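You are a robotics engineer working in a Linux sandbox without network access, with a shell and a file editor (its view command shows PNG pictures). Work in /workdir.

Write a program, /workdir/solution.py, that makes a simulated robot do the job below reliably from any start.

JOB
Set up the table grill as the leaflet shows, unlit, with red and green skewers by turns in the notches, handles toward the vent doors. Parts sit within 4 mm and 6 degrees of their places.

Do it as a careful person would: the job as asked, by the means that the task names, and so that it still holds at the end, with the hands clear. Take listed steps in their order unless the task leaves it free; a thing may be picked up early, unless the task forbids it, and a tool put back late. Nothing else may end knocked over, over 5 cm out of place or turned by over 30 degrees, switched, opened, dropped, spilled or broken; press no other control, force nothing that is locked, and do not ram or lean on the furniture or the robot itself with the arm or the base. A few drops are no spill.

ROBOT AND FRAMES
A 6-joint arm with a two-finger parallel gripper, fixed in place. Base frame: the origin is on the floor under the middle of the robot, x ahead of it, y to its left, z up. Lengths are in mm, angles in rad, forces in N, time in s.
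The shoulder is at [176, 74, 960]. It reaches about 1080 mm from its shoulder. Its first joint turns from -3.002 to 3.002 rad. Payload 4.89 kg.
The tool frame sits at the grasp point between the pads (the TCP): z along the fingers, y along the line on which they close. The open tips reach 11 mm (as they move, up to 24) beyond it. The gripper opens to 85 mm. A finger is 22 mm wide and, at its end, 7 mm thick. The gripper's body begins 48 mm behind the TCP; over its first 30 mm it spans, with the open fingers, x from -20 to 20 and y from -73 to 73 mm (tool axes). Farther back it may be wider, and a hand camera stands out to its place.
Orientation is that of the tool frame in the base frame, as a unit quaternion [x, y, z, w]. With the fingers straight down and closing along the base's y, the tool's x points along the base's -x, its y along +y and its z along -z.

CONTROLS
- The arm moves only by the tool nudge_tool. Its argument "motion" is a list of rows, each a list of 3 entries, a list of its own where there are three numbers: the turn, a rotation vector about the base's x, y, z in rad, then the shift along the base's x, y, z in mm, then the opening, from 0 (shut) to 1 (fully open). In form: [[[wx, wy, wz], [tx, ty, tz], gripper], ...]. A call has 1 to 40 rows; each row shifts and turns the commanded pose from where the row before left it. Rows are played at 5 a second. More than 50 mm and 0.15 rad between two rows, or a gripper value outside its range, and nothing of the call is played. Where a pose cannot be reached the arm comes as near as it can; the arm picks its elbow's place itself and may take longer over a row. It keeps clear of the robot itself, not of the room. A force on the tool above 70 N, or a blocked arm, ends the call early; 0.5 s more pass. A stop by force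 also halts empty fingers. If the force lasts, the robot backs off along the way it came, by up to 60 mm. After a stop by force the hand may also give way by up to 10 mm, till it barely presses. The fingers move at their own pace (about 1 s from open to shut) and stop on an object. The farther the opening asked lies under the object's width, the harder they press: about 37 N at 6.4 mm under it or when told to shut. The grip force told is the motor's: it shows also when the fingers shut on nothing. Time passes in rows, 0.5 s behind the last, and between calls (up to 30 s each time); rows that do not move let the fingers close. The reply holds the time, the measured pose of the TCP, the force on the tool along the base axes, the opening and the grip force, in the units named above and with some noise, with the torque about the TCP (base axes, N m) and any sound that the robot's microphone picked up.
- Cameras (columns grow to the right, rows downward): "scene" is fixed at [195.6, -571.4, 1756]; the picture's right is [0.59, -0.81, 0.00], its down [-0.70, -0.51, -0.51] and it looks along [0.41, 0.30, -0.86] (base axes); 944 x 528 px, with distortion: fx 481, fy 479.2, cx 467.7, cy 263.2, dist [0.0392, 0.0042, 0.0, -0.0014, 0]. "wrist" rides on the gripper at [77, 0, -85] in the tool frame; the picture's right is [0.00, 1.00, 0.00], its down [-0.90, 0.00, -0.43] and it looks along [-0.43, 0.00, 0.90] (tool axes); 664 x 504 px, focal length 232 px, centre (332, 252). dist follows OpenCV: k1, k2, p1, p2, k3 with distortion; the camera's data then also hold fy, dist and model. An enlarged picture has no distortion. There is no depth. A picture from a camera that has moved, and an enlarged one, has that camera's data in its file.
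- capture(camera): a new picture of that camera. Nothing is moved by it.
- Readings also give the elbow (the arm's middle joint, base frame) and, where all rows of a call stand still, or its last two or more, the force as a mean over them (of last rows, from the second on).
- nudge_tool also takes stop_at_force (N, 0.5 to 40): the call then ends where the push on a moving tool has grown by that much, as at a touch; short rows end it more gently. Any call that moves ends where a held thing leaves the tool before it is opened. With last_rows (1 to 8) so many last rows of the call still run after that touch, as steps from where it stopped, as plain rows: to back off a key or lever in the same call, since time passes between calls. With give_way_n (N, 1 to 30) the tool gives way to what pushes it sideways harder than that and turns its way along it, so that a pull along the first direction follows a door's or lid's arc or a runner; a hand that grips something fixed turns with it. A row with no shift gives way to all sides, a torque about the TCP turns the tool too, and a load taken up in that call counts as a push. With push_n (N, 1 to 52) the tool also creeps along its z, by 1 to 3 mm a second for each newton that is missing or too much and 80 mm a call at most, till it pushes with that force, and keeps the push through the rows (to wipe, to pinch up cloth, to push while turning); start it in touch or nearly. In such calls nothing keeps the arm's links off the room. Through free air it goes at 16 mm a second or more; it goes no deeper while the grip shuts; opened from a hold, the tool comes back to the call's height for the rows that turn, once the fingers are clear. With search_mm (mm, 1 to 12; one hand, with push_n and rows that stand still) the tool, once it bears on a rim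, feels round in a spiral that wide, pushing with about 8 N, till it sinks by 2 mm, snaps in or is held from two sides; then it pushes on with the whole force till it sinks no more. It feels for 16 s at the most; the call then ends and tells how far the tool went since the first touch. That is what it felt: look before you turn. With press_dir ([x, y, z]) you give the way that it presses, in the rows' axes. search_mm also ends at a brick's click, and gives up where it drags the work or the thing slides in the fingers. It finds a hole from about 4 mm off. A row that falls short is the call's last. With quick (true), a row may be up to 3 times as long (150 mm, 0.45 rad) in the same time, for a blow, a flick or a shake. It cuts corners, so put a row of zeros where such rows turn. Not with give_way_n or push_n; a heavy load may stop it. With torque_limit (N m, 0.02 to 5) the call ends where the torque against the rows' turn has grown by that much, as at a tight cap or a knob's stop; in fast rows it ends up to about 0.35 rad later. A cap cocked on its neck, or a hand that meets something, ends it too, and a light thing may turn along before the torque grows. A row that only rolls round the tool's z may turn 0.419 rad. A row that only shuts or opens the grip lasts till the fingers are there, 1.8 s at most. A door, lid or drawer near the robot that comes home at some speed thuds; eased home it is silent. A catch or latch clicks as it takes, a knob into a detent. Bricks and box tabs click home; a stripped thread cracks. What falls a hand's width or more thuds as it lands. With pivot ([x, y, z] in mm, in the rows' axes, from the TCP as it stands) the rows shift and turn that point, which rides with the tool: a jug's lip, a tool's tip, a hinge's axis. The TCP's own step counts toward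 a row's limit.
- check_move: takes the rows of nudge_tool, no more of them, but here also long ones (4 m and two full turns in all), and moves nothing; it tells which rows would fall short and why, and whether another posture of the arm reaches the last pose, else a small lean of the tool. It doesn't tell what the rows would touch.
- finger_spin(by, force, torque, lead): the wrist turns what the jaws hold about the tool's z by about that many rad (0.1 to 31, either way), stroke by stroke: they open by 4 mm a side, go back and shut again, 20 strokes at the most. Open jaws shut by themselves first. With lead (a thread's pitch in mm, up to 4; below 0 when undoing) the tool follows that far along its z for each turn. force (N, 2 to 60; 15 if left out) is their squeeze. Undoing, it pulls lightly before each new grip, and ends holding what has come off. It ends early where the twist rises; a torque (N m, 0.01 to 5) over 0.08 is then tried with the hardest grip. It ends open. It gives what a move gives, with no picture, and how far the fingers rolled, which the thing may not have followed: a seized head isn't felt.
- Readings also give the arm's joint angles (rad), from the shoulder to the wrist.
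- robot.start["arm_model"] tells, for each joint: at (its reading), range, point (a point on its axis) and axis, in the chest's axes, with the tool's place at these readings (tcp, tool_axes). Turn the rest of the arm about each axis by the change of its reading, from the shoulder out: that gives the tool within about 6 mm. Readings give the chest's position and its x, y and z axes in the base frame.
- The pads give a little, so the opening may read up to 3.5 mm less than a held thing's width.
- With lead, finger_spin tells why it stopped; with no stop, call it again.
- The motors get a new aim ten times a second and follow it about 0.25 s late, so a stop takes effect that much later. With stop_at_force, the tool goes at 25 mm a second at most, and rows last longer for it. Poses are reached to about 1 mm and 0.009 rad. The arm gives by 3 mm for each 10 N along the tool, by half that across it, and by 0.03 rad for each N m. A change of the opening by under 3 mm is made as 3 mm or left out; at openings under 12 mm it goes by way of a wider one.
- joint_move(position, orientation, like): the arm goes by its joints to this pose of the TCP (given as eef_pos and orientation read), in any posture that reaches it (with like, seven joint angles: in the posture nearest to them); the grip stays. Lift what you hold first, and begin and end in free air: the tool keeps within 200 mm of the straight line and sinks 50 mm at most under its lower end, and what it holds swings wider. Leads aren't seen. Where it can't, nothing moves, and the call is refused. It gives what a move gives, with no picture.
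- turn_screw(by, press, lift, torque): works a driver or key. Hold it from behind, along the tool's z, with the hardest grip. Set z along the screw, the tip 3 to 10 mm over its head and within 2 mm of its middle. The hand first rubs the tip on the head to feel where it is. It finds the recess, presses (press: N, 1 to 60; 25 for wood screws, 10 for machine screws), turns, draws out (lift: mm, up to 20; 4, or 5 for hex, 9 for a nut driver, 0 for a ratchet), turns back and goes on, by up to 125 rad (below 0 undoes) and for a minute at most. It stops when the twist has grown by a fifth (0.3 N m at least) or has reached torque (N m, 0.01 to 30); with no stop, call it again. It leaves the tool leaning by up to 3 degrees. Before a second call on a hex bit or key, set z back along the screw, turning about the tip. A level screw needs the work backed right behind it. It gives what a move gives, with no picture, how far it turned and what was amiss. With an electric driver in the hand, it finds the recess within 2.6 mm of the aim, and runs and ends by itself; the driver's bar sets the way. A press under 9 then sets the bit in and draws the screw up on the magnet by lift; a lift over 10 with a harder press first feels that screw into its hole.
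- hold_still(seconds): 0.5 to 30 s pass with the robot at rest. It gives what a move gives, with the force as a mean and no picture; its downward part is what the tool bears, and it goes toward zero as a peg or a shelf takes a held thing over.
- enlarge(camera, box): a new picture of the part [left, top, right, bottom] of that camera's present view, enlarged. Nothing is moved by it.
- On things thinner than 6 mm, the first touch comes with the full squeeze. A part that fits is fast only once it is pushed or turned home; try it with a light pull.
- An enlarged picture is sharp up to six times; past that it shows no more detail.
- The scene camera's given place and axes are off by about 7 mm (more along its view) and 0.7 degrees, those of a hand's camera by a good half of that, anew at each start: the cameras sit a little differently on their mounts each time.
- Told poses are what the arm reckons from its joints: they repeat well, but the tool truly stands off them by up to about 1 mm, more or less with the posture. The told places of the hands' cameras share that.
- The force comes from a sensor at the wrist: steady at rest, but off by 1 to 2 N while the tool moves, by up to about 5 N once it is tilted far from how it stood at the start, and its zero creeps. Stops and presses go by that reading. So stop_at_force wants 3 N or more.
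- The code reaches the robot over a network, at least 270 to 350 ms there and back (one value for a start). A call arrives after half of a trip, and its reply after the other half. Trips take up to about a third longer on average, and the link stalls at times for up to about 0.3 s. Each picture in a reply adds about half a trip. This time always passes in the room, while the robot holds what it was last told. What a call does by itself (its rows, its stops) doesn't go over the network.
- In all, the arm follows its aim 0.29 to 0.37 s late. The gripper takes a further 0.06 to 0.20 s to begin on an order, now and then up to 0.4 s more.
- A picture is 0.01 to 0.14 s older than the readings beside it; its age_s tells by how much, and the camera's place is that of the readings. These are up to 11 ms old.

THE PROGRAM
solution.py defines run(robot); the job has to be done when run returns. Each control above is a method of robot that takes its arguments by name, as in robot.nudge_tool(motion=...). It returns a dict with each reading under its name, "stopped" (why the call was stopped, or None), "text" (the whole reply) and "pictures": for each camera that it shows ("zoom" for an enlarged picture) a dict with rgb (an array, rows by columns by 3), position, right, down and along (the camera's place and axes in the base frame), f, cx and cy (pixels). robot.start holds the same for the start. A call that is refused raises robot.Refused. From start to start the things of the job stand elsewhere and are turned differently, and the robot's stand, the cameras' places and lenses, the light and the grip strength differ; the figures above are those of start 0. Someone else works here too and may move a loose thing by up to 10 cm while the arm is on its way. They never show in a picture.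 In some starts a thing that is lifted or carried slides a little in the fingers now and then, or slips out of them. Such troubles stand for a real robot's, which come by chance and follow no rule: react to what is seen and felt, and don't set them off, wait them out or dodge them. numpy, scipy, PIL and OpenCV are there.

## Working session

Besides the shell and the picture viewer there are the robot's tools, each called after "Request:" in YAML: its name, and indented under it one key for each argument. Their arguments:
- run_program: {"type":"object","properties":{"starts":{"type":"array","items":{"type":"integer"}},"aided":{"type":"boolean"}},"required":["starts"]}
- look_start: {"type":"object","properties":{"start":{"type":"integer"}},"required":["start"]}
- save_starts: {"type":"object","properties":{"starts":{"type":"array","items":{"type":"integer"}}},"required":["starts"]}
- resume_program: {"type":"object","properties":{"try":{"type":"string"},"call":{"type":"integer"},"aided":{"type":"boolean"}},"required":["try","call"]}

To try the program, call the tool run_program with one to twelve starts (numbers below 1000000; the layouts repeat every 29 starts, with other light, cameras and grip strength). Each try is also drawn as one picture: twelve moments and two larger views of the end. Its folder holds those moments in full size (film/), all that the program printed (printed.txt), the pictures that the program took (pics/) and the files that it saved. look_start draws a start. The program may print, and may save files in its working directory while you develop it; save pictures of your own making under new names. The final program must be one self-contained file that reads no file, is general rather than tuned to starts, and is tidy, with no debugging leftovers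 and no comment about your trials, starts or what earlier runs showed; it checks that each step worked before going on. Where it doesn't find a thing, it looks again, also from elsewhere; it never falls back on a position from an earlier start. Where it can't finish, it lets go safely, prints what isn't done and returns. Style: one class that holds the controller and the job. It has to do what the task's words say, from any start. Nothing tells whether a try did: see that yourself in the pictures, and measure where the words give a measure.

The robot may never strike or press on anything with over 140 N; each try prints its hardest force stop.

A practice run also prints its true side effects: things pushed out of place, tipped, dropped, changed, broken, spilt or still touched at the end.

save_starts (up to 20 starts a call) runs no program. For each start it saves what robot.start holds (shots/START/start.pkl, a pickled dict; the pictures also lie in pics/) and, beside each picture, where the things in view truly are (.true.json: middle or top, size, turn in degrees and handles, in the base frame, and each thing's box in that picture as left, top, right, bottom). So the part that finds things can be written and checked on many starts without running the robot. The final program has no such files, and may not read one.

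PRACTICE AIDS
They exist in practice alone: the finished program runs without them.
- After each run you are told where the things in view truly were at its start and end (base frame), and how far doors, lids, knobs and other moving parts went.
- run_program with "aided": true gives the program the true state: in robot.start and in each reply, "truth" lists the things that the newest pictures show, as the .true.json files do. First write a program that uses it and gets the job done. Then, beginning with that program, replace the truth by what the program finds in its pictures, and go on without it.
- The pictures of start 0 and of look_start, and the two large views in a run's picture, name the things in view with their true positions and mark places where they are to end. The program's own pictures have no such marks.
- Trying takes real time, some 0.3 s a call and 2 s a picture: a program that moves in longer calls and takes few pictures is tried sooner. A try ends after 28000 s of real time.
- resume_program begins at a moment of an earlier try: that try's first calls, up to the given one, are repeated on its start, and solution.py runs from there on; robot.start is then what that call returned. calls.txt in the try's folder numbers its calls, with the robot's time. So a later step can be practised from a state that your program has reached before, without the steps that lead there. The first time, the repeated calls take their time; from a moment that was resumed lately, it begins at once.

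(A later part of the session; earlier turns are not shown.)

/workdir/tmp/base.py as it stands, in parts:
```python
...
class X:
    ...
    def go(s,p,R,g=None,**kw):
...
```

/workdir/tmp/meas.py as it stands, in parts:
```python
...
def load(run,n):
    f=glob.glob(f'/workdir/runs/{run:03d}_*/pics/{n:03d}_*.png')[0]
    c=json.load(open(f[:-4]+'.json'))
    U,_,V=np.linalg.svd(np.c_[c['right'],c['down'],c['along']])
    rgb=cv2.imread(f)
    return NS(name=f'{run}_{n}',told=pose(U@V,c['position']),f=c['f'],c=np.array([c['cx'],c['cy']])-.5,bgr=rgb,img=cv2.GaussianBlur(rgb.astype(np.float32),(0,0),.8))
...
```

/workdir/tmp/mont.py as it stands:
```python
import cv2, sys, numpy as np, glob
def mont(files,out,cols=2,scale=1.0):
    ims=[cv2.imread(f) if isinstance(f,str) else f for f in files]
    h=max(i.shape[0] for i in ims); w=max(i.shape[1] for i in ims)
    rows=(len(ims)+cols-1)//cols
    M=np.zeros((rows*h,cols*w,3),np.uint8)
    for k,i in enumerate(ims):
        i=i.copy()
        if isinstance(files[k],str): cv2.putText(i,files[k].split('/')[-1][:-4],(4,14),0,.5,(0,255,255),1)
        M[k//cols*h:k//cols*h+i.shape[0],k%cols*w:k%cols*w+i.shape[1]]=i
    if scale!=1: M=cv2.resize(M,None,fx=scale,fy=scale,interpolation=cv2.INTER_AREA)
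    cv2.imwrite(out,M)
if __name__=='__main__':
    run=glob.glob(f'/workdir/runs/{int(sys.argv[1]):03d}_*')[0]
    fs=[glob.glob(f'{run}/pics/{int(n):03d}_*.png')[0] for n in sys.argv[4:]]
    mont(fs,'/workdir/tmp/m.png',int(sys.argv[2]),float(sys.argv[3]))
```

View /workdir/tmp/a.png

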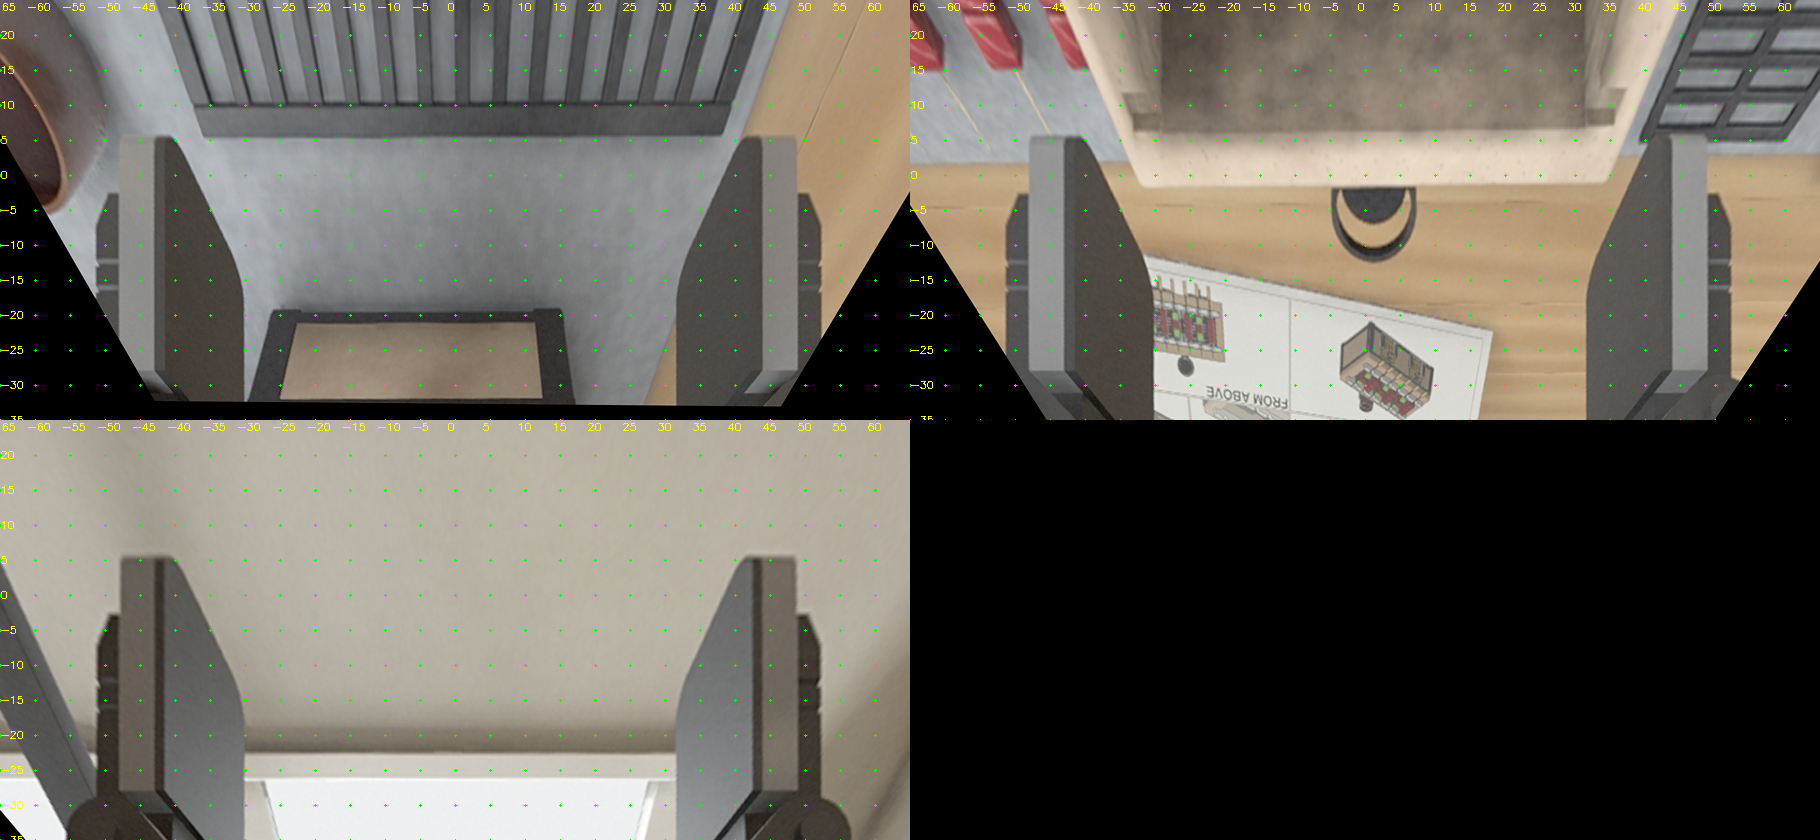

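View /workdir/tmp/b.png

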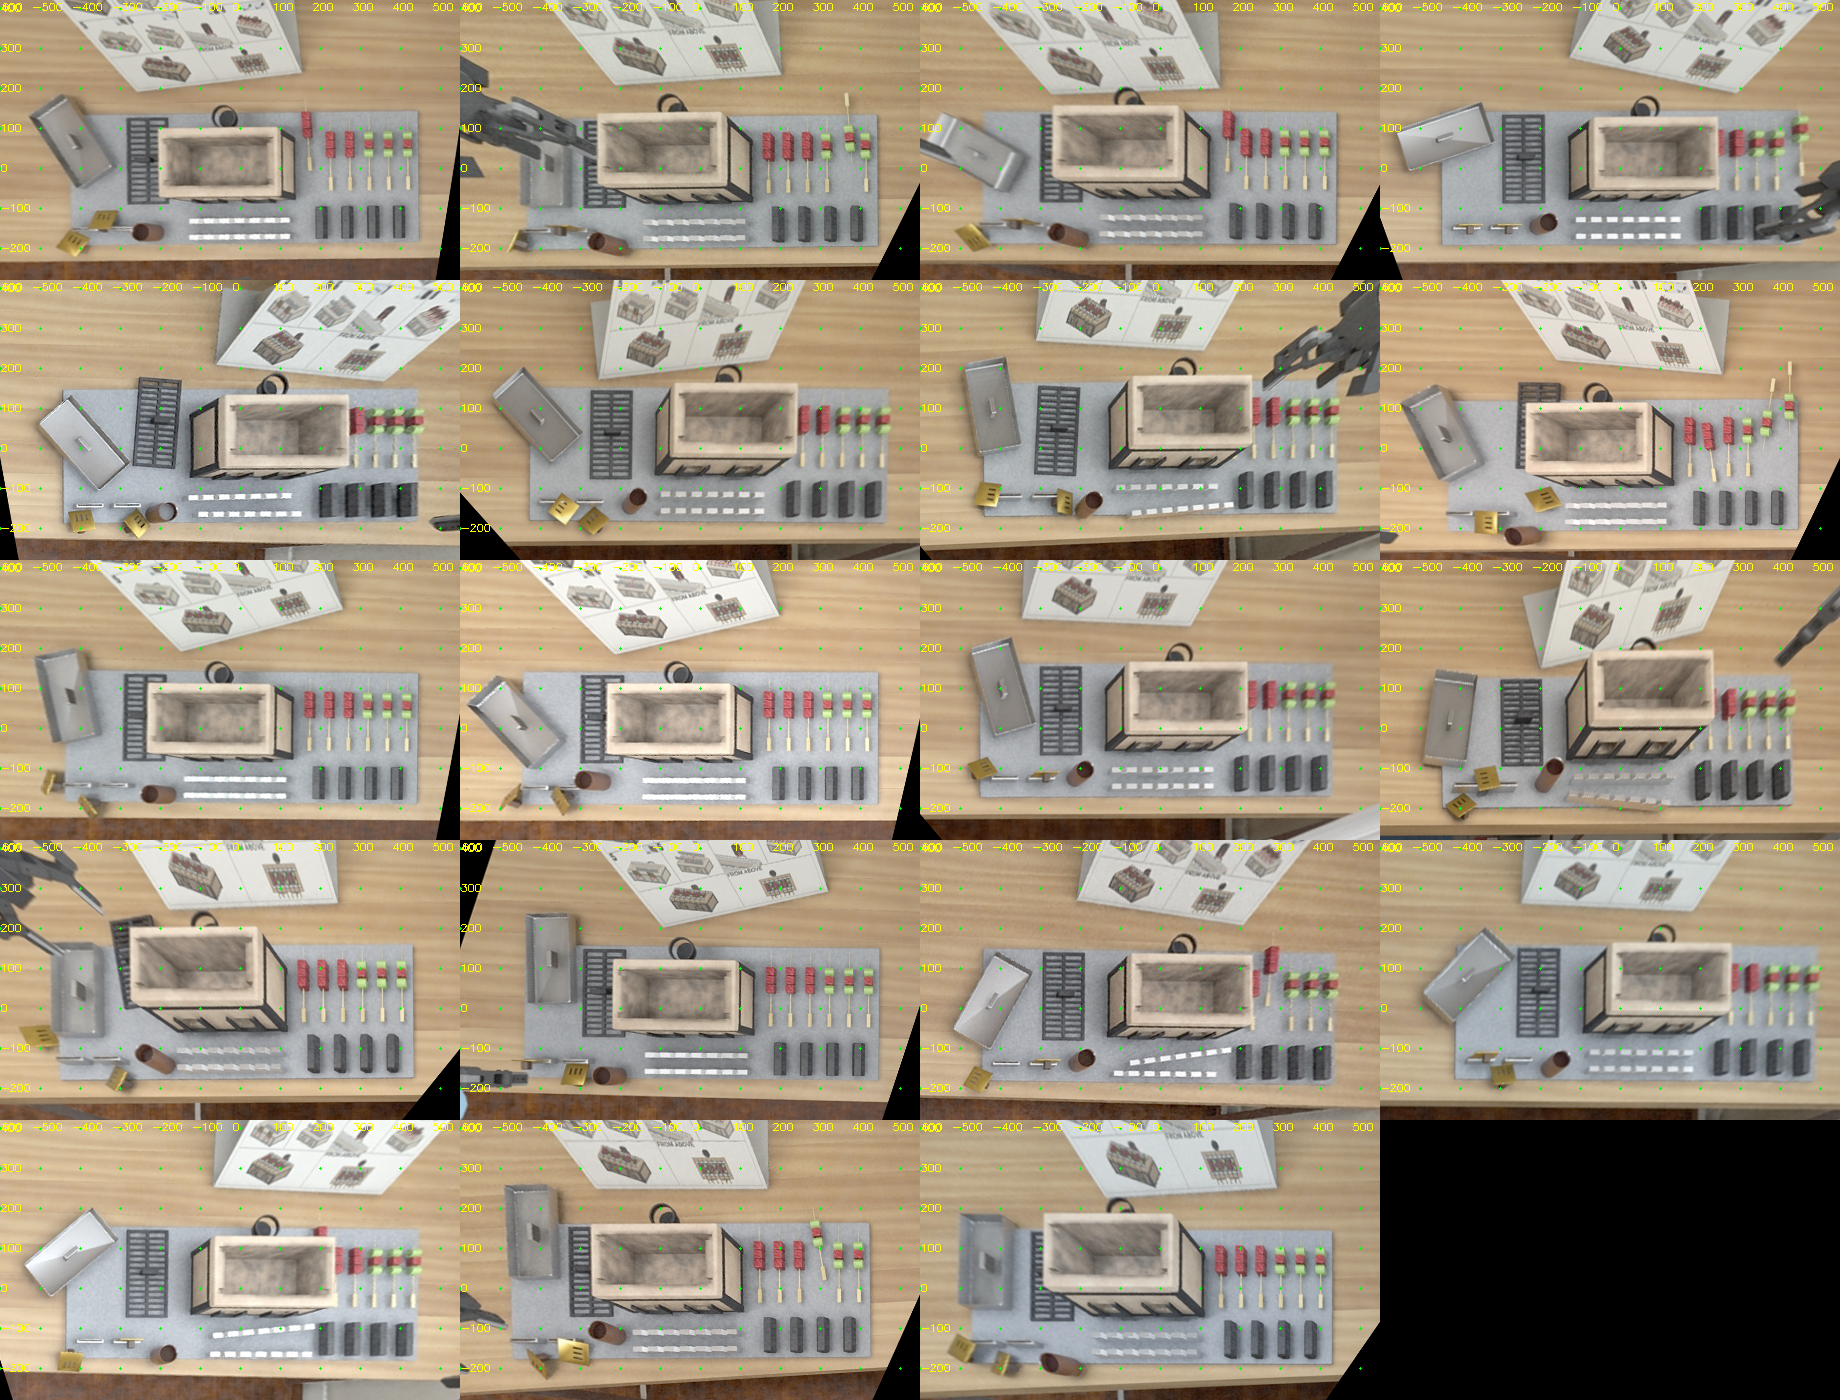

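```bash
mkdir -p /workdir/src; cd /workdir/src; cat > a_models.py <<'E'
"""Sets up the table grill as its leaflet shows.

Every part has a wire model that is found in the hand camera's pictures and fitted to their edges.
Grasps and paths are checked against the fitted models, tight fits are felt home, and each part is
looked at again once it is let go. Lengths are in mm; poses are 4x4 matrices in the base frame.
"""
import functools
import itertools
from types import SimpleNamespace as Record

import cv2
import numpy as np
from numpy.linalg import inv, norm
from scipy.spatial import ConvexHull
from scipy.spatial.transform import Rotation

UP = np.array([0.0, 0.0, 1.0])
SIDES = (-1, 1)


# ---------------------------------------------------------------- poses

def pose(axes=np.eye(3), place=(0, 0, 0)):
    result = np.eye(4)
    result[:3, :3], result[:3, 3] = axes, place
    return result


def shift(x=0.0, y=0.0, z=0.0):
    return pose(place=(x, y, z))


def twist(six):
    """The pose of a shift (mm) and a rotation vector (rad)."""
    return pose(cv2.Rodrigues(np.array(six[3:], float))[0], six[:3])


def turn(axis, degrees):
    return twist(np.r_[0, 0, 0, np.eye(3)["xyz".index(axis)] * np.radians(degrees)])


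def carry(frame, points):
    return np.asarray(points, float) @ frame[:3, :3].T + frame[:3, 3]


def spin(a, b):
    """The rotation vector that turns pose a into pose b."""
    return Rotation.from_matrix(b[:3, :3] @ a[:3, :3].T).as_rotvec()


def apart(a, b):
    """Millimetres and degrees between two poses."""
    cosine = ((a[:3, :3] * b[:3, :3]).sum() - 1) / 2
    return norm(a[:3, 3] - b[:3, 3]), np.degrees(np.arccos(np.clip(cosine, -1, 1)))


def slant(direction):
    """Degrees between a unit vector and the vertical."""
    return np.degrees(np.arccos(np.clip(direction[2], -1, 1)))


def heading(direction):
    return np.degrees(np.arctan2(direction[1], direction[0]))


def unit(vectors):
    return vectors / np.maximum(norm(vectors, axis=-1, keepdims=True), 1e-9)


DOWN = turn("y", 180)


# ---------------------------------------------------------------- convex bodies

def block(x0, x1, y0, y1, z0, z1):
    return np.array(list(itertools.product((x0, x1), (y0, y1), (z0, z1))), float)


def drum(radius, z0, z1, sides=16):
    angles = np.arange(sides) * 2 * np.pi / sides
    return np.array([(radius * np.cos(a), radius * np.sin(a), z) for z in (z0, z1) for a in angles])


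def solid(bodies):
    """The faces of some convex bodies, each given by its corners."""
    faces = [np.unique(ConvexHull(body).equations.round(5) + 0.0, axis=0) for body in bodies]
    return Record(planes=np.vstack(faces), first=np.cumsum([0] + [len(f) for f in faces[:-1]]))


def skin(bodies, step):
    """Points on the surface of some convex bodies."""
    points = []
    for body in bodies:
        for a, b, c in body[ConvexHull(body).simplices]:
            count = int(max(norm(a - b), norm(b - c), norm(c - a)) / step) + 1
            i, j = np.triu_indices(count + 1)
            points.append(a + np.outer(i, b - a) / count + np.outer(count - j, c - a) / count)
    points = np.vstack(points)
    keep = np.unique(np.round(points / (0.6 * step)), axis=0, return_index=True)[1]
    return np.vstack([points[keep], *bodies])


def depths(body, points):
    """How far each point is outside a solid (below 0: inside)."""
    heights = points @ body.planes[:, :3].T + body.planes[:, 3]
    return np.maximum.reduceat(heights, body.first, axis=1).min(1)


def hides(body, points, eye, slack):
    """Which of the points a solid, shrunk by slack, hides from the eye."""
    heights = points @ body.planes[:, :3].T + body.planes[:, 3] + slack
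    rates = body.planes[:, :3] @ eye + body.planes[:, 3] + slack - heights
    times = -heights / np.where(np.abs(rates) < 1e-9, 1e-9, rates)
    enter = np.maximum.reduceat(np.where(rates <= -1e-9, times, 0), body.first, axis=1)
    leave = np.minimum.reduceat(np.where(rates > -1e-9, times, 1), body.first, axis=1)
    return (np.maximum(enter, 0) < np.minimum(leave, 1)).any(1)


# ---------------------------------------------------------------- wire models
# An edge point is a row: place, direction, and the radius of the rod whose outline it marks.

def line(a, b, step=5.0, radius=0.0):
    a, b = np.array(a, float), np.array(b, float)
    count = max(2, int(norm(b - a) / step))
    places = a + np.outer((np.arange(count) + 0.75) / (count + 0.5), b - a)
    return np.c_[places, np.tile(unit(b - a), (count, 1)), np.full(count, radius)]


def rod(a, b, radius, step=5.0):
    return np.vstack([line(a, b, step, side * radius) for side in SIDES])


def loop(corners, step=5.0):
    return np.vstack([line(a, b, step) for a, b in zip(corners, np.roll(corners, 1, axis=0))])


def oblong(x0, x1, y0, y1, z, step=5.0):
    return loop([(x0, y0, z), (x1, y0, z), (x1, y1, z), (x0, y1, z)], step)


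def cage(x0, x1, y0, y1, z0, z1, step=5.0):
    posts = [line((x, y, z0), (x, y, z1), step) for x in (x0, x1) for y in (y0, y1)]
    return np.vstack([oblong(x0, x1, y0, y1, z0, step), oblong(x0, x1, y0, y1, z1, step), *posts])


def hoop(frame, radius, count=32):
    a = np.arange(count) * 2 * np.pi / count
    outward, along = np.c_[np.cos(a), np.sin(a), 0 * a], np.c_[-np.sin(a), np.cos(a), 0 * a]
    return np.c_[carry(frame, radius * outward), along @ frame[:3, :3].T, 0 * a]


def patch(colour, xs, ys, zs):
    return [(colour, point) for point in itertools.product(xs, ys, zs)]


def model(edges, bodies, spots=(), rests=(np.eye(4),), twins=(np.eye(4),), span=360, skin_step=5.0):
    """rests: the ways it lies on a top; twins: turns that leave it as it is; span: its distinct yaws."""
    corners = np.vstack(bodies)
    middle = (corners.min(0) + corners.max(0)) / 2
    return Record(edges=np.vstack(edges), bodies=bodies, solid=solid(bodies), skin=skin(bodies, skin_step),
                  corners=corners, middle=middle, radius=norm(corners - middle, axis=1).max(),
                  colours=[c for c, _ in spots], spots=np.array([p for _, p in spots], float).reshape(-1, 3),
                  rests=rests, twins=twins, span=span)


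HALF_TURN = (np.eye(4), turn("z", 180))
RIM = 110.0
MAT_THICKNESS = 8.0
NOTCHES = (-95, -57, -19, 19, 57, 95)


def grill_model():
    """Origin under the middle of the body, x along it, the vent doors toward -y."""
    edges = [hoop(shift(0, 107.4, 85.7), 27.9), hoop(shift(0, 107.4, 85.7), 24.0)]
    bodies = [block(-135, 135, -77, 77, 0, 28), carry(shift(0, 107.4), drum(22, 61, 65.7))]
    for k in range(12):
        bodies.append(carry(shift(0, 107.4) @ turn("z", 30 * k), block(24.2, 27.5, -7, 7, 78, 85.7)))
    for s in SIDES:
        edges += [line((-110, s * 53.9, RIM), (110, s * 53.9, RIM), 7),
                  line((s * 110.3, -40, RIM), (s * 110.3, 40, RIM), 5)]
        bodies += [block(-135, 135, s * 54, s * 77, 0, RIM), block(s * 124.4, s * 135, -77, 77, 0, RIM),
                   block(s * 110.3, s * 135, -40, 40, 0, RIM), block(s * 110.3, s * 135, -77, 77, 0, 100),
                   block(s * 60 - 32.7, s * 60 + 32.7, -86.4, -76, 22, 26)]
        for z in (91.8, 81.9, 21.8):
            edges += [line((-118, s * 77.6, z), (118, s * 77.6, z), 12),
                      line((s * 135.7, -60, z), (s * 135.7, 60, z), 12)]
        for t in SIDES:
            lip, inner, outer = (s * 60 + t * x for x in (21.0, 29.0, 32.7))
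            edges += [line((s * 119.9, t * 77.6, 25), (s * 119.9, t * 77.6, 80), 8),
                      line((s * 135.7, t * 62.2, 25), (s * 135.7, t * 62.2, 80), 8),
                      oblong(s * 110.3, s * 124.2, t * 40, t * 53, RIM, 4)[3:],
                      line((outer, -86.4, 61.7), (outer, -78, 61.7), 3),
                      line((inner, -82.6, 61.7), (inner, -78, 61.7), 3),
                      line((lip, -82.6, 61.7), (inner, -82.6, 61.7), 3),
                      line((outer, -86.4, 25), (outer, -86.4, 60), 7),
                      line((lip, -86.4, 30), (lip, -86.4, 60), 7)]
            bodies += [block(inner, outer, -86.4, -76, 22, 61.7), block(lip, outer, -86.4, -82.6, 22, 61.7)]
    return model(edges, bodies, skin_step=20)


def rim_model():
    """The grill as it looks from afar."""
    edges = [oblong(-134.6, 134.6, -76.8, 76.8, 108, 10), oblong(-110.3, 110.3, -54, 54, RIM, 10),
             hoop(shift(0, 107.4, 85.7), 27.9, 16)]
    spots = patch("cream", range(-120, 121, 40), (-66, 66), [RIM]) + patch("cream", (-123, 123), (-25, 25), [RIM])
    return model(edges, [block(-134, 134, -76, 76, 0, 107)], spots + patch("dark", (-8, 8), (107, 118), [66]),
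                 skin_step=40)


def pan_model():
    bodies = [block(-109, 109, -52, 52, 0, 2), block(-20, 20, -6, 6, 2, 20)]
    for s in SIDES:
        bodies += [block(-109, 109, s * 50.5, s * 52, 0, 22), block(s * 107.5, s * 109, -52, 52, 0, 22)]
    edges = [oblong(-108.3, 108.3, -51.5, 51.5, 21.8), oblong(-19.6, 19.6, -5.6, 5.6, 19.7, 6)]
    return model(edges, bodies, twins=HALF_TURN, span=180, skin_step=7)


def grate_model():
    edges = [cage(-108.8, 108.8, -51.8, 51.8, 0, 4.7, 8), oblong(-5.7, 5.7, -19.8, 19.8, 22.5, 7)]
    for k, s, t in itertools.product(range(-6, 7), SIDES, SIDES):
        edges.append(line((k * 14.57 + s * 3.1, t * 6, 4.7), (k * 14.57 + s * 3.1, t * 42, 4.7), 18))
    spots = patch("dark", range(-90, 91, 45), (-48, 0, 48), [5]) + patch("dark", (-105, 105), (-25, 25), [5])
    return model(edges, [block(-109, 109, -52, 52, 0, 5), block(-6, 6, -20, 20, 5, 23)], spots,
                 twins=HALF_TURN, span=180, skin_step=7)


def log_model():
    body = drum(15.5, -40, 40, 6)[:, [2, 0, 1]]
    edges = [loop(body[:6]), loop(body[6:])] + [line(a, b) for a, b in zip(body[:6], body[6:])]
    spots = patch("dark", (-33, -11, 11, 33), (-11, 11), [7.8]) + patch("dark", (-33, 0, 33), [0], [13.4])
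    twins = [half @ turn("x", 60 * k) for half in HALF_TURN for k in range(6)]
    return model(edges, [body], spots, [shift(z=13.4)], twins, 180)


def on_knob(degrees, z=0.0):
    """A door that lies on its knob, the plate rising by so many degrees toward its top edge."""
    return shift(0, 24, z + 1.3) @ turn("x", 90 - degrees)


ON_BACK = shift(0, -27, 1.5) @ turn("x", -90)


def door_model():
    """Origin in the middle of the plate's lower edge, the knob toward -y."""
    edges = [cage(-27.9, 27.9, -1.3, 1.3, 0.1, 53.8, 4), cage(-7.5, 7.5, -21, -1.5, 37.5, 52.5, 5)]
    for x, y in itertools.product((-12, 0, 12), (-1.5, 1.5)):
        edges.append(loop([(x - 2.4, y, 8), (x + 2.4, y, 8), (x + 2.4, y, 28), (x - 2.4, y, 28)], 5))
    spots = patch("brass", (-21, 21), (-1.5, 1.5), (6, 20, 34, 48)) + patch("brass", (-8, 8), [1.5], (35, 47))
    rests = [on_knob(28), on_knob(17), on_knob(38, -8), on_knob(28, -8), on_knob(0, 20), on_knob(-13, 24), ON_BACK,
             np.eye(4)]
    return model(edges, [block(-28, 28, -1.5, 1.5, 0, 54), block(-8, 8, -21.5, -1.5, 37, 53)], spots, rests,
                 skin_step=4)


def stand_model():
    edges = [oblong(-32.5, 32.5, -5.2, 5.2, 22, 3), rod((-28, 0, 22), (28, 0, 22), 2.0, 4)]
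    return model(edges, [block(-33, 33, -5.5, 5.5, 0, 22)], twins=HALF_TURN, span=180)


def rail_model():
    ends = [-124] + [x + s * 6.7 for x in NOTCHES for s in SIDES] + [124]
    edges = [oblong(a, b, -6, 6, 22, 4) for a, b in zip(ends[::2], ends[1::2])]
    edges += [oblong(-124, 124, -6, 6, 0, 16)] + [line((x, y, 0), (x, y, 22)) for x in (-124, 124) for y in (-6, 6)]
    edges += [line((x, y, 13), (x + s * 6.7, y, 22)) for x in NOTCHES for s in SIDES for y in (-6, 6)]
    bodies = [block(-124, 124, -6, 6, 0, 13)] + [block(a, b, -6, 6, 0, 22) for a, b in zip(ends[::2], ends[1::2])]
    return model(edges, bodies, twins=HALF_TURN, span=180)


def pot_model():
    edges = [hoop(shift(z=52), 22.9), hoop(shift(z=52), 20.7), hoop(shift(z=1.5), 22.9),
             rod((0, 0, 4), (0, 0, 50), 23, 4)]
    spots = [("brown", p) for p in drum(22, 52, 52, 8)[:8]] + [("brown", p) for p in drum(23, 15, 35, 8)]
    return model(edges, [drum(23, 0, 52)], spots, [np.eye(4), shift(0, 6, -2) @ turn("x", 16)],
                 [turn("z", a) for a in range(0, 360, 15)])


def skewer_model(colour):
    """Origin in the middle of the food, the tip toward +y."""
    edges = [oblong(-4.35, 4.35, -113.6, -81.3, 0.7, 3), rod((0, -80, 0), (0, -33, 0), 1.4),
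             rod((0, 34, 0), (0, 60, 0), 0.7)]
    bodies = [block(-4.35, 4.35, -113.6, -81.3, -1.2, 1.2), block(-0.7, 0.7, -82, 71, -0.7, 0.7)]
    spots = patch("wood", [0], (-108, -98, -88), [1.2])
    for y, tint in ((-21.6, colour), (0, "red"), (21.6, colour)):
        if tint == "red":
            edges.append(cage(-10.2, 10.2, y - 10.2, y + 10.2, -9.3, 9.3))
            bodies.append(block(-10.3, 10.3, y - 10.3, y + 10.3, -9.6, 9.6))
        else:
            edges += [hoop(shift(x, y) @ turn("y", 90), 9.6, 12) for x in (-10.7, 10.7)]
            edges.append(rod((-10, y, 0), (10, y, 0), 9.8))
            bodies.append(carry(shift(y=y) @ turn("y", 90), drum(9.8, -10.8, 10.8, 8)))
        spots += patch(tint, (-5, 5), (y - 4, y + 4), [9.6])
    return model(edges, bodies, spots, [shift(z=10)], (np.eye(4), turn("y", 180)))


def mat_model():
    spots = patch("grey", range(-430, 431, 86), (-155, 155), [0]) + patch("wood", (-460, 460), (-100, 0, 100), [-8])
    return model([oblong(-445, 445, -164.5, 164.5, -2, 15)], [block(-445, 445, -164.5, 164.5, -8, 0)], spots,
                 span=180, skin_step=200)


def leaflet_model():
    """Origin in the middle of the sheet's lower edge."""
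    sheet = turn("x", -38)
    corners = carry(sheet, [(-210, 0, 297), (-210, 0, 0), (210, 0, 0), (210, 0, 297)])
    edges = [line(corners[1], corners[2], 10)] + [line(carry(sheet, (x, 0, 0)), carry(sheet, (x, 0, 70)))
                                                  for x in (-210, 210)]
    spots = [("white", p) for p in carry(sheet, [(x, 0, 16) for x in range(-190, 191, 38)])]
    spots += patch("wood", range(-190, 191, 76), [-12], [0])
    return model(edges, [np.vstack([corners, [(-210, 200, 0), (210, 200, 0)]])], spots,
                 [shift(z=-MAT_THICKNESS)], skin_step=200)


MODELS = {"grill": grill_model(), "rim": rim_model(), "mat": mat_model(), "leaflet": leaflet_model(),
          "stand": stand_model(), "ash pan": pan_model(), "fire grate": grate_model(), "log": log_model(),
          "vent door": door_model(), "rail": rail_model(), "glaze pot": pot_model(),
          "red skewer": skewer_model("red"), "green skewer": skewer_model("green")}


# ---------------------------------------------------------------- the hand

FULL_OPENING = 85.0
CAMERA = shift(77, 0, -85) @ turn("y", -25.5) @ turn("z", 90)
PAD_EDGES = np.vstack([edge for s in SIDES for edge in (
    line((11, s * 48.6, -25), (11, s * 48.6, 5), 2), line((11, s * 43.6, -25), (11, s * 43.6, 5), 2),
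    line((11, s * 43.6, -26.5), (11, s * 48.6, -26.5), 1), line((9.8, s * 43, 9.8), (9.8, s * 48.6, 9.8), 1),
    line((7, s * 42.5, 11), (-7, s * 42.5, 11), 2), line((-11, s * 42.5, 5), (-11, s * 42.5, -20), 2))])


def tip_reach(width):
    """How far the finger tips stand beyond the TCP at this opening."""
    return np.sqrt(57.5 ** 2 - (width / 2 - 5.5) ** 2) - 33.0


def link(a, b, radius, half_depth):
    """A finger link between two pivots (y, z) of the tool frame."""
    ends = drum(radius, -half_depth, half_depth, 8)[:, [2, 0, 1]]
    return np.vstack([ends + (0, *a), ends + (0, *b)])


@functools.lru_cache(maxsize=None)
def hand_model(width):
    y, tip = width / 2, tip_reach(width)
    swing = 0.8 * (1 - width / FULL_OPENING)
    knuckle = (30.6 + 31.7 * np.cos(swing - 0.12), -83.5 + 31.7 * np.sin(swing - 0.12))
    elbow, root = (y + 24.3, tip - 50.5), (y + 7.5, tip - 44.5)
    finger = [np.vstack([block(-11, 11, y, y + 6.7, tip - 37.5, tip - 3), block(-8, 8, y, y + 6.7, tip - 3, tip)]),
              np.vstack([block(-7.5, 7.5, y, y + 11.5, tip - 6, tip - 7),
                         block(-7.5, 7.5, y, y + 13.5, tip - 12, tip - 43)]),
              link(root, elbow, 6.3, 13.5), link(elbow, knuckle, 6.3, 13.5), link(root, (13.2, -77.5), 6.5, 19.5)]
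    fingers = [body * (1, s, 1) for body in finger for s in SIDES]
    palm = [np.vstack([block(-19, 19, -22, 22, -48, -49), block(-19, 19, -42, 42, -75, -100)]),
            drum(39, -200, -100), block(-56, -33, -22, 22, -122, -82), block(38, 76, -6, 6, -126, -100),
            carry(CAMERA, block(-14, 14, -14, 14, -27, -1))]
    return Record(bodies=fingers + palm[:1], solid=solid(fingers + palm[:1]),
                  skin=np.vstack([skin(fingers[:4], 4), skin(fingers[4:], 7), skin(palm, 12)]))
E
cat > b_vision.py <<'E'


# ---------------------------------------------------------------- pictures

def make_view(picture, mount=np.eye(4), tool=None, width=FULL_OPENING):
    """A picture with its camera; mount corrects the told camera, tool tells where the fingers are."""
    rgb, f = np.ascontiguousarray(picture["rgb"], np.uint8), float(picture["f"])
    centre = np.array([picture["cx"], picture["cy"]], float) - 0.5
    if picture.get("dist") is not None:
        lens, plain = ([[f, 0, centre[0]], [0, fy, centre[1]], [0, 0, 1]] for fy in (picture.get("fy", f), f))
        rgb = cv2.undistort(rgb, np.array(lens), np.array(picture["dist"], float), None, np.array(plain))
    left, _, right = np.linalg.svd(np.c_[picture["right"], picture["down"], picture["along"]])
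    told = pose(left @ right, picture["position"])
    image = cv2.GaussianBlur(255 * (rgb / np.float32(255)) ** 0.7, (0, 0), 0.8)
    slopes = [cv2.Sobel(image, cv2.CV_32F, dx, 1 - dx, scale=1 / 8) for dx in (1, 0)]
    grain = float(np.median(norm(slopes[0][::3, ::3], axis=2)))
    view = Record(rgb=rgb, image=image, slopes=slopes, grain=grain, f=f, centre=centre, told=told,
                  camera=told @ mount, tool=tool, width=width, tints=None)
    view.free = free_pixels(view)
    return view


def project(view, points):
    local = carry(inv(view.camera), points)
    return view.f * local[..., :2] / np.maximum(local[..., 2:], 1.0) + view.centre


def blank(mask, view, bodies, frame):
    for body in bodies:
        outline = cv2.convexHull(np.clip(project(view, carry(frame, body)), -2e4, 2e4).astype(np.int32))
        cv2.fillConvexPoly(mask, outline, 0)


def free_pixels(view):
    """Where the hand is not in the picture."""
    mask = np.ones(view.rgb.shape[:2], np.uint8)
    if view.tool is not None:
        blank(mask, view, hand_model(round(view.width)).bodies, view.tool)
    return cv2.erode(mask, np.ones((9, 9)), borderValue=0, borderType=cv2.BORDER_CONSTANT)


def tints(view):
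    """For each colour that a model names, where the picture shows it."""
    if view.tints is None:
        r, g, b = np.moveaxis(cv2.GaussianBlur(view.rgb.astype(np.float32), (0, 0), 1.0) + 4, 2, 0)
        light = (r + g + b) / 3
        usual = np.percentile(light[::4, ::4], 70)
        plain = (np.abs(r / g - 1) < 0.17) & (np.abs(b / g - 1) < 0.2)
        masks = {"red": (r > 1.7 * g) & (b > 0.7 * g), "green": (g > 1.05 * r) & (g > 1.35 * b),
                 "brown": (r > 1.25 * g) & (r > 1.35 * b) & (light < 0.85 * usual),
                 "brass": (b < 0.5 * g) & (r < 1.6 * g) & (r > g),
                 "wood": (r > 1.03 * g) & (r < 1.6 * g) & (b < 0.82 * g) & (b > 0.35 * g),
                 "cream": (r > 1.03 * g) & (r < 1.35 * g) & (b < 0.95 * g) & (b > 0.66 * g) & (light > usual),
                 "dark": (light < 0.6 * usual) & (r < 1.35 * g), "grey": plain & (light > 0.4 * usual),
                 "white": plain & (light > usual)}
        view.tints = {name: mask.astype(np.uint8) for name, mask in masks.items()}
    return view.tints


def sample(image, pixels):
    pixels = pixels.astype(np.float32)
    return cv2.remap(image, pixels[..., 0], pixels[..., 1], cv2.INTER_LINEAR, borderMode=cv2.BORDER_REPLICATE)


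def in_sight(view, points, covers):
    """Which points the picture shows; covers are (solid, pose, slack)."""
    pixels = project(view, points)
    size = np.array(view.rgb.shape[1::-1])
    seen = (pixels > 5).all(1) & (pixels < size - 6).all(1)
    if view.tool is not None:
        covers = [*covers, (hand_model(round(view.width)).solid, view.tool, -1.2)]
    for body, frame, slack in covers:
        if seen.any():
            back = inv(frame)
            seen[seen] = ~hides(body, carry(back, points[seen]), carry(back, view.camera[:3, 3]), slack)
    return seen


def outline(edges, frame, eye):
    """Places and directions of a model's edge points as the eye sees them."""
    points, along = carry(frame, edges[:, :3]), edges[:, 3:6] @ frame[:3, :3].T
    across = np.cross(along, unit(eye - points))
    return points + edges[:, 6:] * unit(across), along, norm(across, axis=1) > 0.3


def match(view, edges, frame, covers, reach):
    """For each edge point in sight, the likeliest edge of the picture within reach (mm) across it."""
    points, along, usable = outline(edges, frame, view.camera[:3, 3])
    usable[usable] = in_sight(view, points[usable], covers)
    if usable.sum() < 3:
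        return None
    points, along = points[usable], along[usable]
    pixels = project(view, points)
    along = unit(project(view, points + along) - pixels)
    normal = along[:, ::-1] * (1, -1)
    scale = carry(inv(view.camera), points)[:, 2] / view.f
    span = np.maximum(reach / scale, 2.0)
    step = max(0.5, span.max() / 24)
    offsets = step * np.arange(-int(span.max() / step) - 2, int(span.max() / step) + 3)
    across = lengthwise = 0
    for slide in (-2, 0, 2):
        grid = pixels[:, None] + offsets[:, None] * normal[:, None] + slide * along[:, None]
        dx, dy = sample(view.slopes[0], grid), sample(view.slopes[1], grid)
        across = across + (dx * normal[:, None, :1] + dy * normal[:, None, 1:]) / 3
        lengthwise = lengthwise + (dx * along[:, None, :1] + dy * along[:, None, 1:]) / 3
    slope = norm(across, axis=2)
    clean = np.clip((slope - 1.5 * norm(lengthwise, axis=2) - 1.5 * view.grain) / (4 + 2 * view.grain), 0, None)
    peaks = (slope[:, 1:-1] >= slope[:, 2:]) & (slope[:, 1:-1] >= slope[:, :-2])
    merit = peaks * clean[:, 1:-1] ** 0.4 * np.exp(-(offsets[1:-1] / span[:, None]) ** 2)
    rows, best = np.arange(len(points)), merit.argmax(1) + 1
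    before, top, after = (slope[rows, best + k] for k in (-1, 0, 1))
    found = offsets[best] + step * np.clip((before - after) / np.minimum(2 * (before + after - 2 * top), -1e-6), -1, 1)
    return Record(view=view, points=carry(inv(frame), points), normal=normal, scale=scale, offset=found,
                  pixels=pixels + found[:, None] * normal, trust=np.minimum(clean[rows, best], 1) * (merit.max(1) > 0))


def misfit(found, frame, reach):
    """Points, their misses (mm), each miss's gradient by the point's place, and robust weights."""
    view, points = found.view, carry(frame, found.points)
    miss = ((project(view, points) - found.pixels) * found.normal).sum(1) * found.scale
    local = carry(inv(view.camera), points)
    slope = np.c_[found.normal, -(found.normal * local[:, :2]).sum(1) / local[:, 2]] @ view.camera[:3, :3].T
    noise = np.hypot(0.2, 0.4 * found.scale)
    weight = found.trust / (1 + (miss / np.maximum(reach / 3, noise)) ** 2) / noise ** 2
    return points, miss, slope, weight * min(1.0, 40 / len(miss))


def jacobian(points, slope, frame):
    """How the misses change with a twist of the points about this frame's axes."""
    return np.c_[slope @ frame[:3, :3], np.cross(points - frame[:3, 3], slope) @ frame[:3, :3]]


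def firmness(spread):
    """The prior of a twist that is known to within so many mm and degrees."""
    return np.diag(1 / np.r_[spread[:3], np.radians(spread[3:])] ** 2)


def refine(shape, start, views, covers, spread, reaches=(4, 2.5, 1.5, 1), axes=None):
    """Fits a model to the pictures; spread is the doubt in its start pose, about the frame axes."""
    if axes is None:
        axes = shift(*carry(start, shape.middle))
    prior, change, frame = firmness(spread), np.zeros(6), start
    for reach in reaches:
        found = [match(view, shape.edges, frame, [(shape.solid, frame, 0.6), *covers], reach) for view in views]
        for _ in range(3):
            normal, gradient = prior.copy(), prior @ change
            for item in filter(None, found):
                points, miss, slope, weight = misfit(item, frame, reach)
                rows = jacobian(points, slope, pose(axes[:3, :3], carry(axes, change[:3])))
                normal += rows.T @ (rows * weight[:, None])
                gradient += rows.T @ (weight * miss)
            change = change - np.linalg.solve(normal, gradient)
            frame = axes @ twist(change) @ inv(axes) @ start
    return frame


def agreement(shape, frame, views, covers):
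    """0 to 1: how well the pictures show the model at this pose, by its edges and its colours."""
    covers = [(shape.solid, frame, 0.6), *covers]
    hits, tinted = [], []
    for view in views:
        found = match(view, shape.edges, frame, covers, 1.0)
        if found is not None:
            hits += list(found.trust * np.exp(-(found.offset / np.hypot(1.0, 0.8 / found.scale)) ** 2))
        if len(shape.spots):
            spots = carry(frame, shape.spots)
            pixels = project(view, spots).round().astype(int)
            tinted += [tints(view)[shape.colours[i]][pixels[i, 1], pixels[i, 0]]
                       for i in np.flatnonzero(in_sight(view, spots, covers))]
    edge_share = sum(hits) / (len(hits) + 10)
    return edge_share * (0.4 + 0.6 * np.mean(tinted)) if tinted else edge_share


# ---------------------------------------------------------------- searching a top

BINS = 12


def make_chart(views, ground, area, cell=2.5, masked=()):
    """The pictures laid on the level planes over an area (x0, x1, y0, y1) of the ground frame."""
    rim = int(135 / cell)
    size = np.array([(area[1] - area[0]) / cell, (area[3] - area[2]) / cell], int) + 1
    masks = [view.free.copy() for view in views]
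    for mask, view in zip(masks, views):
        for bodies, frame in masked:
            blank(mask, view, bodies, frame)
    return Record(views=views, masks=masks, ground=ground, cell=cell, size=size, rim=rim, layers={},
                  corner=np.array(area[::2], float))


def layer(chart, height):
    """Maps of the edges by direction and of the colours, for things at this height."""
    if height not in chart.layers:
        size = tuple(int(n) for n in chart.size + 2 * chart.rim)
        fine, cell = (2 * size[0], 2 * size[1]), chart.cell / 2
        origin = chart.corner - chart.rim * chart.cell - cell / 2
        grid = np.array([[cell, 0, origin[0]], [0, cell, origin[1]], [0, 0, height], [0, 0, 1]])
        maps, count = {}, np.full(size[::-1], 0.02, np.float32)
        for view, mask in zip(chart.views, chart.masks):
            lens = np.array([[view.f, 0, view.centre[0]], [0, view.f, view.centre[1]], [0, 0, 1]])
            warp = lens @ (inv(view.camera) @ chart.ground @ grid)[:3]
            lay = functools.partial(cv2.warpPerspective, M=warp, dsize=fine,
                                    flags=cv2.INTER_LINEAR | cv2.WARP_INVERSE_MAP)
            shrink = functools.partial(cv2.resize, dsize=size, interpolation=cv2.INTER_AREA)
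            pixels = cell * view.f / max(view.camera[2, 3] - chart.ground[2, 3] - height, 50)
            image = lay(cv2.GaussianBlur(view.image, (0, 0), max(0.3, 0.45 * pixels)))
            dx, dy = (cv2.Sobel(image, cv2.CV_32F, k, 1 - k, scale=1 / 8) for k in (1, 0))
            xx, xy, yy = (cv2.transform(a * b, np.ones((1, 3))) for a, b in ((dx, dx), (dx, dy), (dy, dy)))
            strength = np.clip(np.sqrt(xx + yy) / (7 * min(1, pixels) ** 0.7) - 0.3, 0, 1)
            angle = np.arctan2(2 * xy, xx - yy) / 2
            valid = shrink(lay(mask).astype(np.float32))
            count += valid
            for k in range(BINS):
                off = np.abs((angle - np.float32((k / BINS - 0.5) * np.pi)) % np.float32(np.pi) - np.float32(np.pi / 2))
                answer = cv2.dilate(strength * np.clip(1.6 - off * 4, 0, 1), np.ones((3, 3)))
                maps[k] = maps.get(k, 0) + valid * shrink(answer)
            for name, tint in tints(view).items():
                maps[name] = maps.get(name, 0) + valid * shrink(lay(tint).astype(np.float32))
        chart.layers[height] = {key: (total + 0.005) / count for key, total in maps.items()}
    return chart.layers[height]


def template(shape, rest):
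    """The level edges and the coloured spots of a resting model that show from above."""
    def shown(points):
        eyes = [carry(inv(rest), (300 * x, 300 * y, 2000)) for x in SIDES for y in SIDES]
        return ~np.any([hides(shape.solid, carry(inv(rest), points), eye, 0.6) for eye in eyes], axis=0)
    points, along, usable = outline(shape.edges, rest, 1e5 * UP)
    keep = np.flatnonzero(usable & (np.abs(along[:, 2]) < 0.7) & shown(points))
    keep = keep[np.linspace(0, len(keep) - 1, min(len(keep), 72)).astype(int)]
    spots = carry(rest, shape.spots)
    lit = np.flatnonzero(shown(spots)) if len(spots) else []
    return points[keep], np.arctan2(along[keep, 0], -along[keep, 1]), spots[lit], [shape.colours[i] for i in lit]


def sweep(shape, chart, count, floors=(0,), rests=None):
    """The likeliest poses of a model that rests on one of the floors, best first, with their scores."""
    width, height = chart.size
    step = np.clip(np.degrees(2 * chart.cell / shape.radius), 2, 10)
    guesses = []
    for floor, rest in itertools.product(floors, rests or shape.rests):
        rest = shift(z=floor) @ rest
        rest = shift(*-carry(rest, shape.middle)[:2]) @ rest
        points, normals, spots, colours = template(shape, rest)
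        places = np.vstack([points, spots])
        layers = [layer(chart, 8 * round((z - 4) / 8) + 4) for z in places[:, 2]]
        for yaw in np.arange(0, shape.span, step):
            cells = np.clip(np.round(carry(turn("z", yaw), places)[:, :2] / chart.cell).astype(int) + chart.rim,
                            0, 2 * chart.rim)
            keys = [*np.round((normals + np.radians(yaw)) * BINS / np.pi).astype(int) % BINS, *colours]
            totals = np.zeros((2, height, width), np.float32)
            for index, ((i, j), key, maps) in enumerate(zip(cells, keys, layers)):
                totals[int(index >= len(points))] += maps[key][j:j + height, i:i + width]
            score = totals[0] / len(points)
            if colours:
                score *= 0.3 + 0.7 * totals[1] / len(colours)
            for _ in range(min(count, 4)):
                _, best, _, cell = cv2.minMaxLoc(score)
                cv2.circle(score, cell, int(15 / chart.cell), 0, -1)
                guesses.append((best, chart.ground @ shift(*chart.corner + chart.cell * np.array(cell))
                                @ turn("z", yaw) @ rest))
    chosen = []
    for score, frame in sorted(guesses, key=lambda guess: -guess[0]):
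        if all(mm > 9 or degrees > 14 for mm, degrees in (offset(shape, frame, other) for _, other in chosen)):
            chosen.append((score, frame))
            if len(chosen) == count:
                break
    return chosen


def nearest_twin(shape, frame, other):
    """The pose that puts the model where frame does and is turned the least from other."""
    return max((frame @ twin for twin in shape.twins), key=lambda t: (t[:3, :3] * other[:3, :3]).sum())


def offset(shape, frame, other):
    """Millimetres and degrees by which a model at one pose is off another."""
    twin = nearest_twin(shape, frame, other)
    return norm(carry(twin, shape.middle) - carry(other, shape.middle)), apart(twin, other)[1]


def calibrate(views, grill, mount, reaches):
    """Fits the grill's pose and the hand camera's mount together; the open pads are in every picture."""
    shape = MODELS["grill"]
    prior = np.zeros((12, 12))
    prior[:6, :6], prior[6:, 6:] = firmness([50, 50, 50, 0.02, 0.02, 20]), firmness([6, 6, 6, 0.6, 0.6, 0.6])
    for reach in reaches:
        found = [(match(v, shape.edges, grill, [(shape.solid, grill, 0.6)], reach), None) for v in views]
        for view in views:
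            bare = Record(**{**vars(view), "tool": None})
            found.append((match(bare, PAD_EDGES, view.tool, [], reach / 2), view))
        for _ in range(4):
            known = np.r_[np.zeros(6), mount[:3, 3], spin(np.eye(4), mount)]
            normal, gradient = prior.copy(), prior @ known
            for item, owner in found:
                if item is None:
                    continue
                item.view.camera = item.view.told @ mount
                points, miss, slope, weight = misfit(item, owner.tool if owner else grill, reach)
                rows = np.c_[jacobian(points, slope, grill) * (owner is None),
                             -jacobian(points, slope, item.view.camera)]
                weight = weight / (len(views) if owner else 1)
                normal += rows.T @ (rows * weight[:, None])
                gradient += rows.T @ (weight * miss)
            change = -np.linalg.solve(normal, gradient)
            grill, mount = grill @ twist(change[:6]), mount @ twist(change[6:])
        for view in views:
            view.camera = view.told @ mount
    return grill, mount
E
cat > /workdir/tmp/dev.py <<'E'
import sys, glob, json, pickle, time
exec(open('/workdir/src/a_models.py').read()); exec(open('/workdir/src/b_vision.py').read())
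from mont import mont
np.set_printoptions(suppress=True,precision=2,linewidth=170)
def pic(run,n):
    f=glob.glob(f'/workdir/runs/{run:03d}_*/pics/{n:03d}_*.png')[0]
    c=json.load(open(f[:-4]+'.json')); c['rgb']=cv2.imread(f)[...,::-1]; return c
def overlay(view,items,covers=()):
    im=(255*(view.rgb[...,::-1]/255)**.7).astype(np.uint8).copy()
    for it in items:
        shape,frame=it[:2]; col=it[2] if len(it)>2 else (0,255,0)
        pts,_,ok=outline(shape.edges,frame,view.camera[:3,3]); pts=pts[ok]
        for u in project(view,pts[in_sight(view,pts,[(shape.solid,frame,.6),*covers])]):
            cv2.circle(im,tuple((u*16).astype(int)),14,col,-1,cv2.LINE_AA,4)
    return im
def true_grill(s):
    g=json.load(open(f'/workdir/shots/{s}/pics/000_scene.true.json'))['things'][0]
    return shift(*g['centre'][:2],748)@turn('z',g['yaw'])@shift(0,-25,0)
def six(T): return np.r_[T[:3,3],np.degrees(spin(np.eye(4),T))].round(2)
E
cd /workdir/tmp; cat > t1.py <<'E'
t0=__import__('time').time()
exec(open('dev.py').read()); print('load',time.time()-t0)
print(CAMERA, len(hand_model(30).skin))
for s in range(19):
    d=pickle.load(open(f'../shots/{s}/start.pkl','rb')); t0=time.time()
    v=make_view(d['pictures']['scene'])
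    ch=make_chart([v],np.eye(4),(0,1000,-900,900),6)
    r=sweep(MODELS['rim'],ch,4,floors=(700,724,748,772,796))
    G=true_grill(s)
    print(s,round(time.time()-t0,1),[(round(sc,2),six(inv(G)@f)[[0,1,2,5]].round().tolist()) for sc,f in r[:3]])
E
python3 t1.py
```

```text
load 0.3926053047180176
[[  0.    -0.9   -0.43  77.  ]
 [  1.     0.     0.     0.  ]
 [  0.    -0.43   0.9  -85.  ]
 [  0.     0.     0.     1.  ]] 3860
0 1.1 [(0.93, [3.0, 1.0, -24.0, 3.0]), (0.93, [16.0, -3.0, -0.0, 3.0]), (0.92, [33.0, -12.0, 24.0, -2.0])]
1 1.0 [(0.86, [12.0, -17.0, -0.0, -0.0]), (0.83, [42.0, -35.0, 24.0, -0.0]), (0.81, [60.0, -47.0, 48.0, -0.0])]
2 1.0 [(0.84, [30.0, -25.0, 24.0, -2.0]), (0.84, [5.0, -8.0, 0.0, -2.0]), (0.82, [56.0, -42.0, 48.0, -2.0])]
3 1.0 [(0.93, [-29.0, -18.0, 24.0, -2.0]), (0.91, [-46.0, -27.0, 48.0, -2.0]), (0.9, [-8.0, -5.0, 0.0, -2.0])]
4 1.0 [(0.91, [-5.0, -3.0, -0.0, 2.0]), (0.9, [-35.0, -15.0, 24.0, 2.0]), (0.9, [-60.0, -23.0, 48.0, 2.0])]
5 1.0 [(0.85, [-16.0, -30.0, 48.0, -1.0]), (0.85, [-4.0, -17.0, 24.0, -1.0]), (0.84, [13.0, -0.0, 0.0, -1.0])]
6 1.0 [(0.89, [-42.0, -14.0, 48.0, 2.0]), (0.84, [-24.0, -8.0, 24.0, 2.0]), (0.83, [-1.0, 11.0, -0.0, 2.0])]
7 1.0 [(0.92, [40.0, -37.0, 24.0, 1.0]), (0.92, [19.0, -24.0, 0.0, 1.0]), (0.89, [62.0, -49.0, 48.0, 1.0])]
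8 1.0 [(0.92, [34.0, -12.0, 24.0, 1.0]), (0.9, [17.0, -3.0, 0.0, -3.0]), (0.89, [-4.0, 1.0, -24.0, 1.0])]
9 1.0 [(0.92, [46.0, -15.0, 48.0, -2.0]), (0.92, [25.0, -11.0, 24.0, -2.0]), (0.91, [8.0, -3.0, 0.0, -2.0])]
10 1.0 [(0.88, [-47.0, -19.0, 48.0, 3.0]), (0.86, [-30.0, -2.0, 24.0, -2.0]), (0.84, [-13.0, 7.0, 0.0, -2.0])]
11 1.0 [(0.89, [-13.0, -27.0, 0.0, -179.0]), (0.87, [-38.0, -53.0, 24.0, -179.0]), (0.83, [-59.0, -82.0, 48.0, -179.0])]
12 1.0 [(0.86, [1.0, 4.0, 0.0, -179.0]), (0.85, [22.0, -17.0, 24.0, -179.0]), (0.82, [-25.0, 21.0, -24.0, -179.0])]
13 1.0 [(0.93, [14.0, 9.0, -0.0, -1.0]), (0.93, [32.0, -4.0, 24.0, -1.0]), (0.92, [44.0, -4.0, 48.0, -1.0])]
14 1.0 [(0.92, [-26.0, -18.0, 24.0, 2.0]), (0.91, [-13.0, -5.0, 0.0, -3.0]), (0.9, [-47.0, -30.0, 48.0, -3.0])]
15 1.0 [(0.86, [-13.0, -29.0, 48.0, -2.0]), (0.84, [13.0, -12.0, 24.0, -2.0]), (0.82, [30.0, 5.0, 0.0, -2.0])]
16 0.9 [(0.92, [-21.0, -8.0, 24.0, 2.0]), (0.9, [-8.0, 5.0, 0.0, -3.0]), (0.9, [13.0, 8.0, -24.0, 2.0])]
17 0.9 [(0.92, [24.0, -16.0, 48.0, 1.0]), (0.88, [2.0, -4.0, 24.0, 1.0]), (0.85, [-16.0, 12.0, 0.0, 1.0])]
18 0.9 [(0.86, [-6.0, -5.0, 0.0, 179.0]), (0.86, [16.0, -25.0, 24.0, 179.0]), (0.8, [38.0, -46.0, 48.0, 179.0])]
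```

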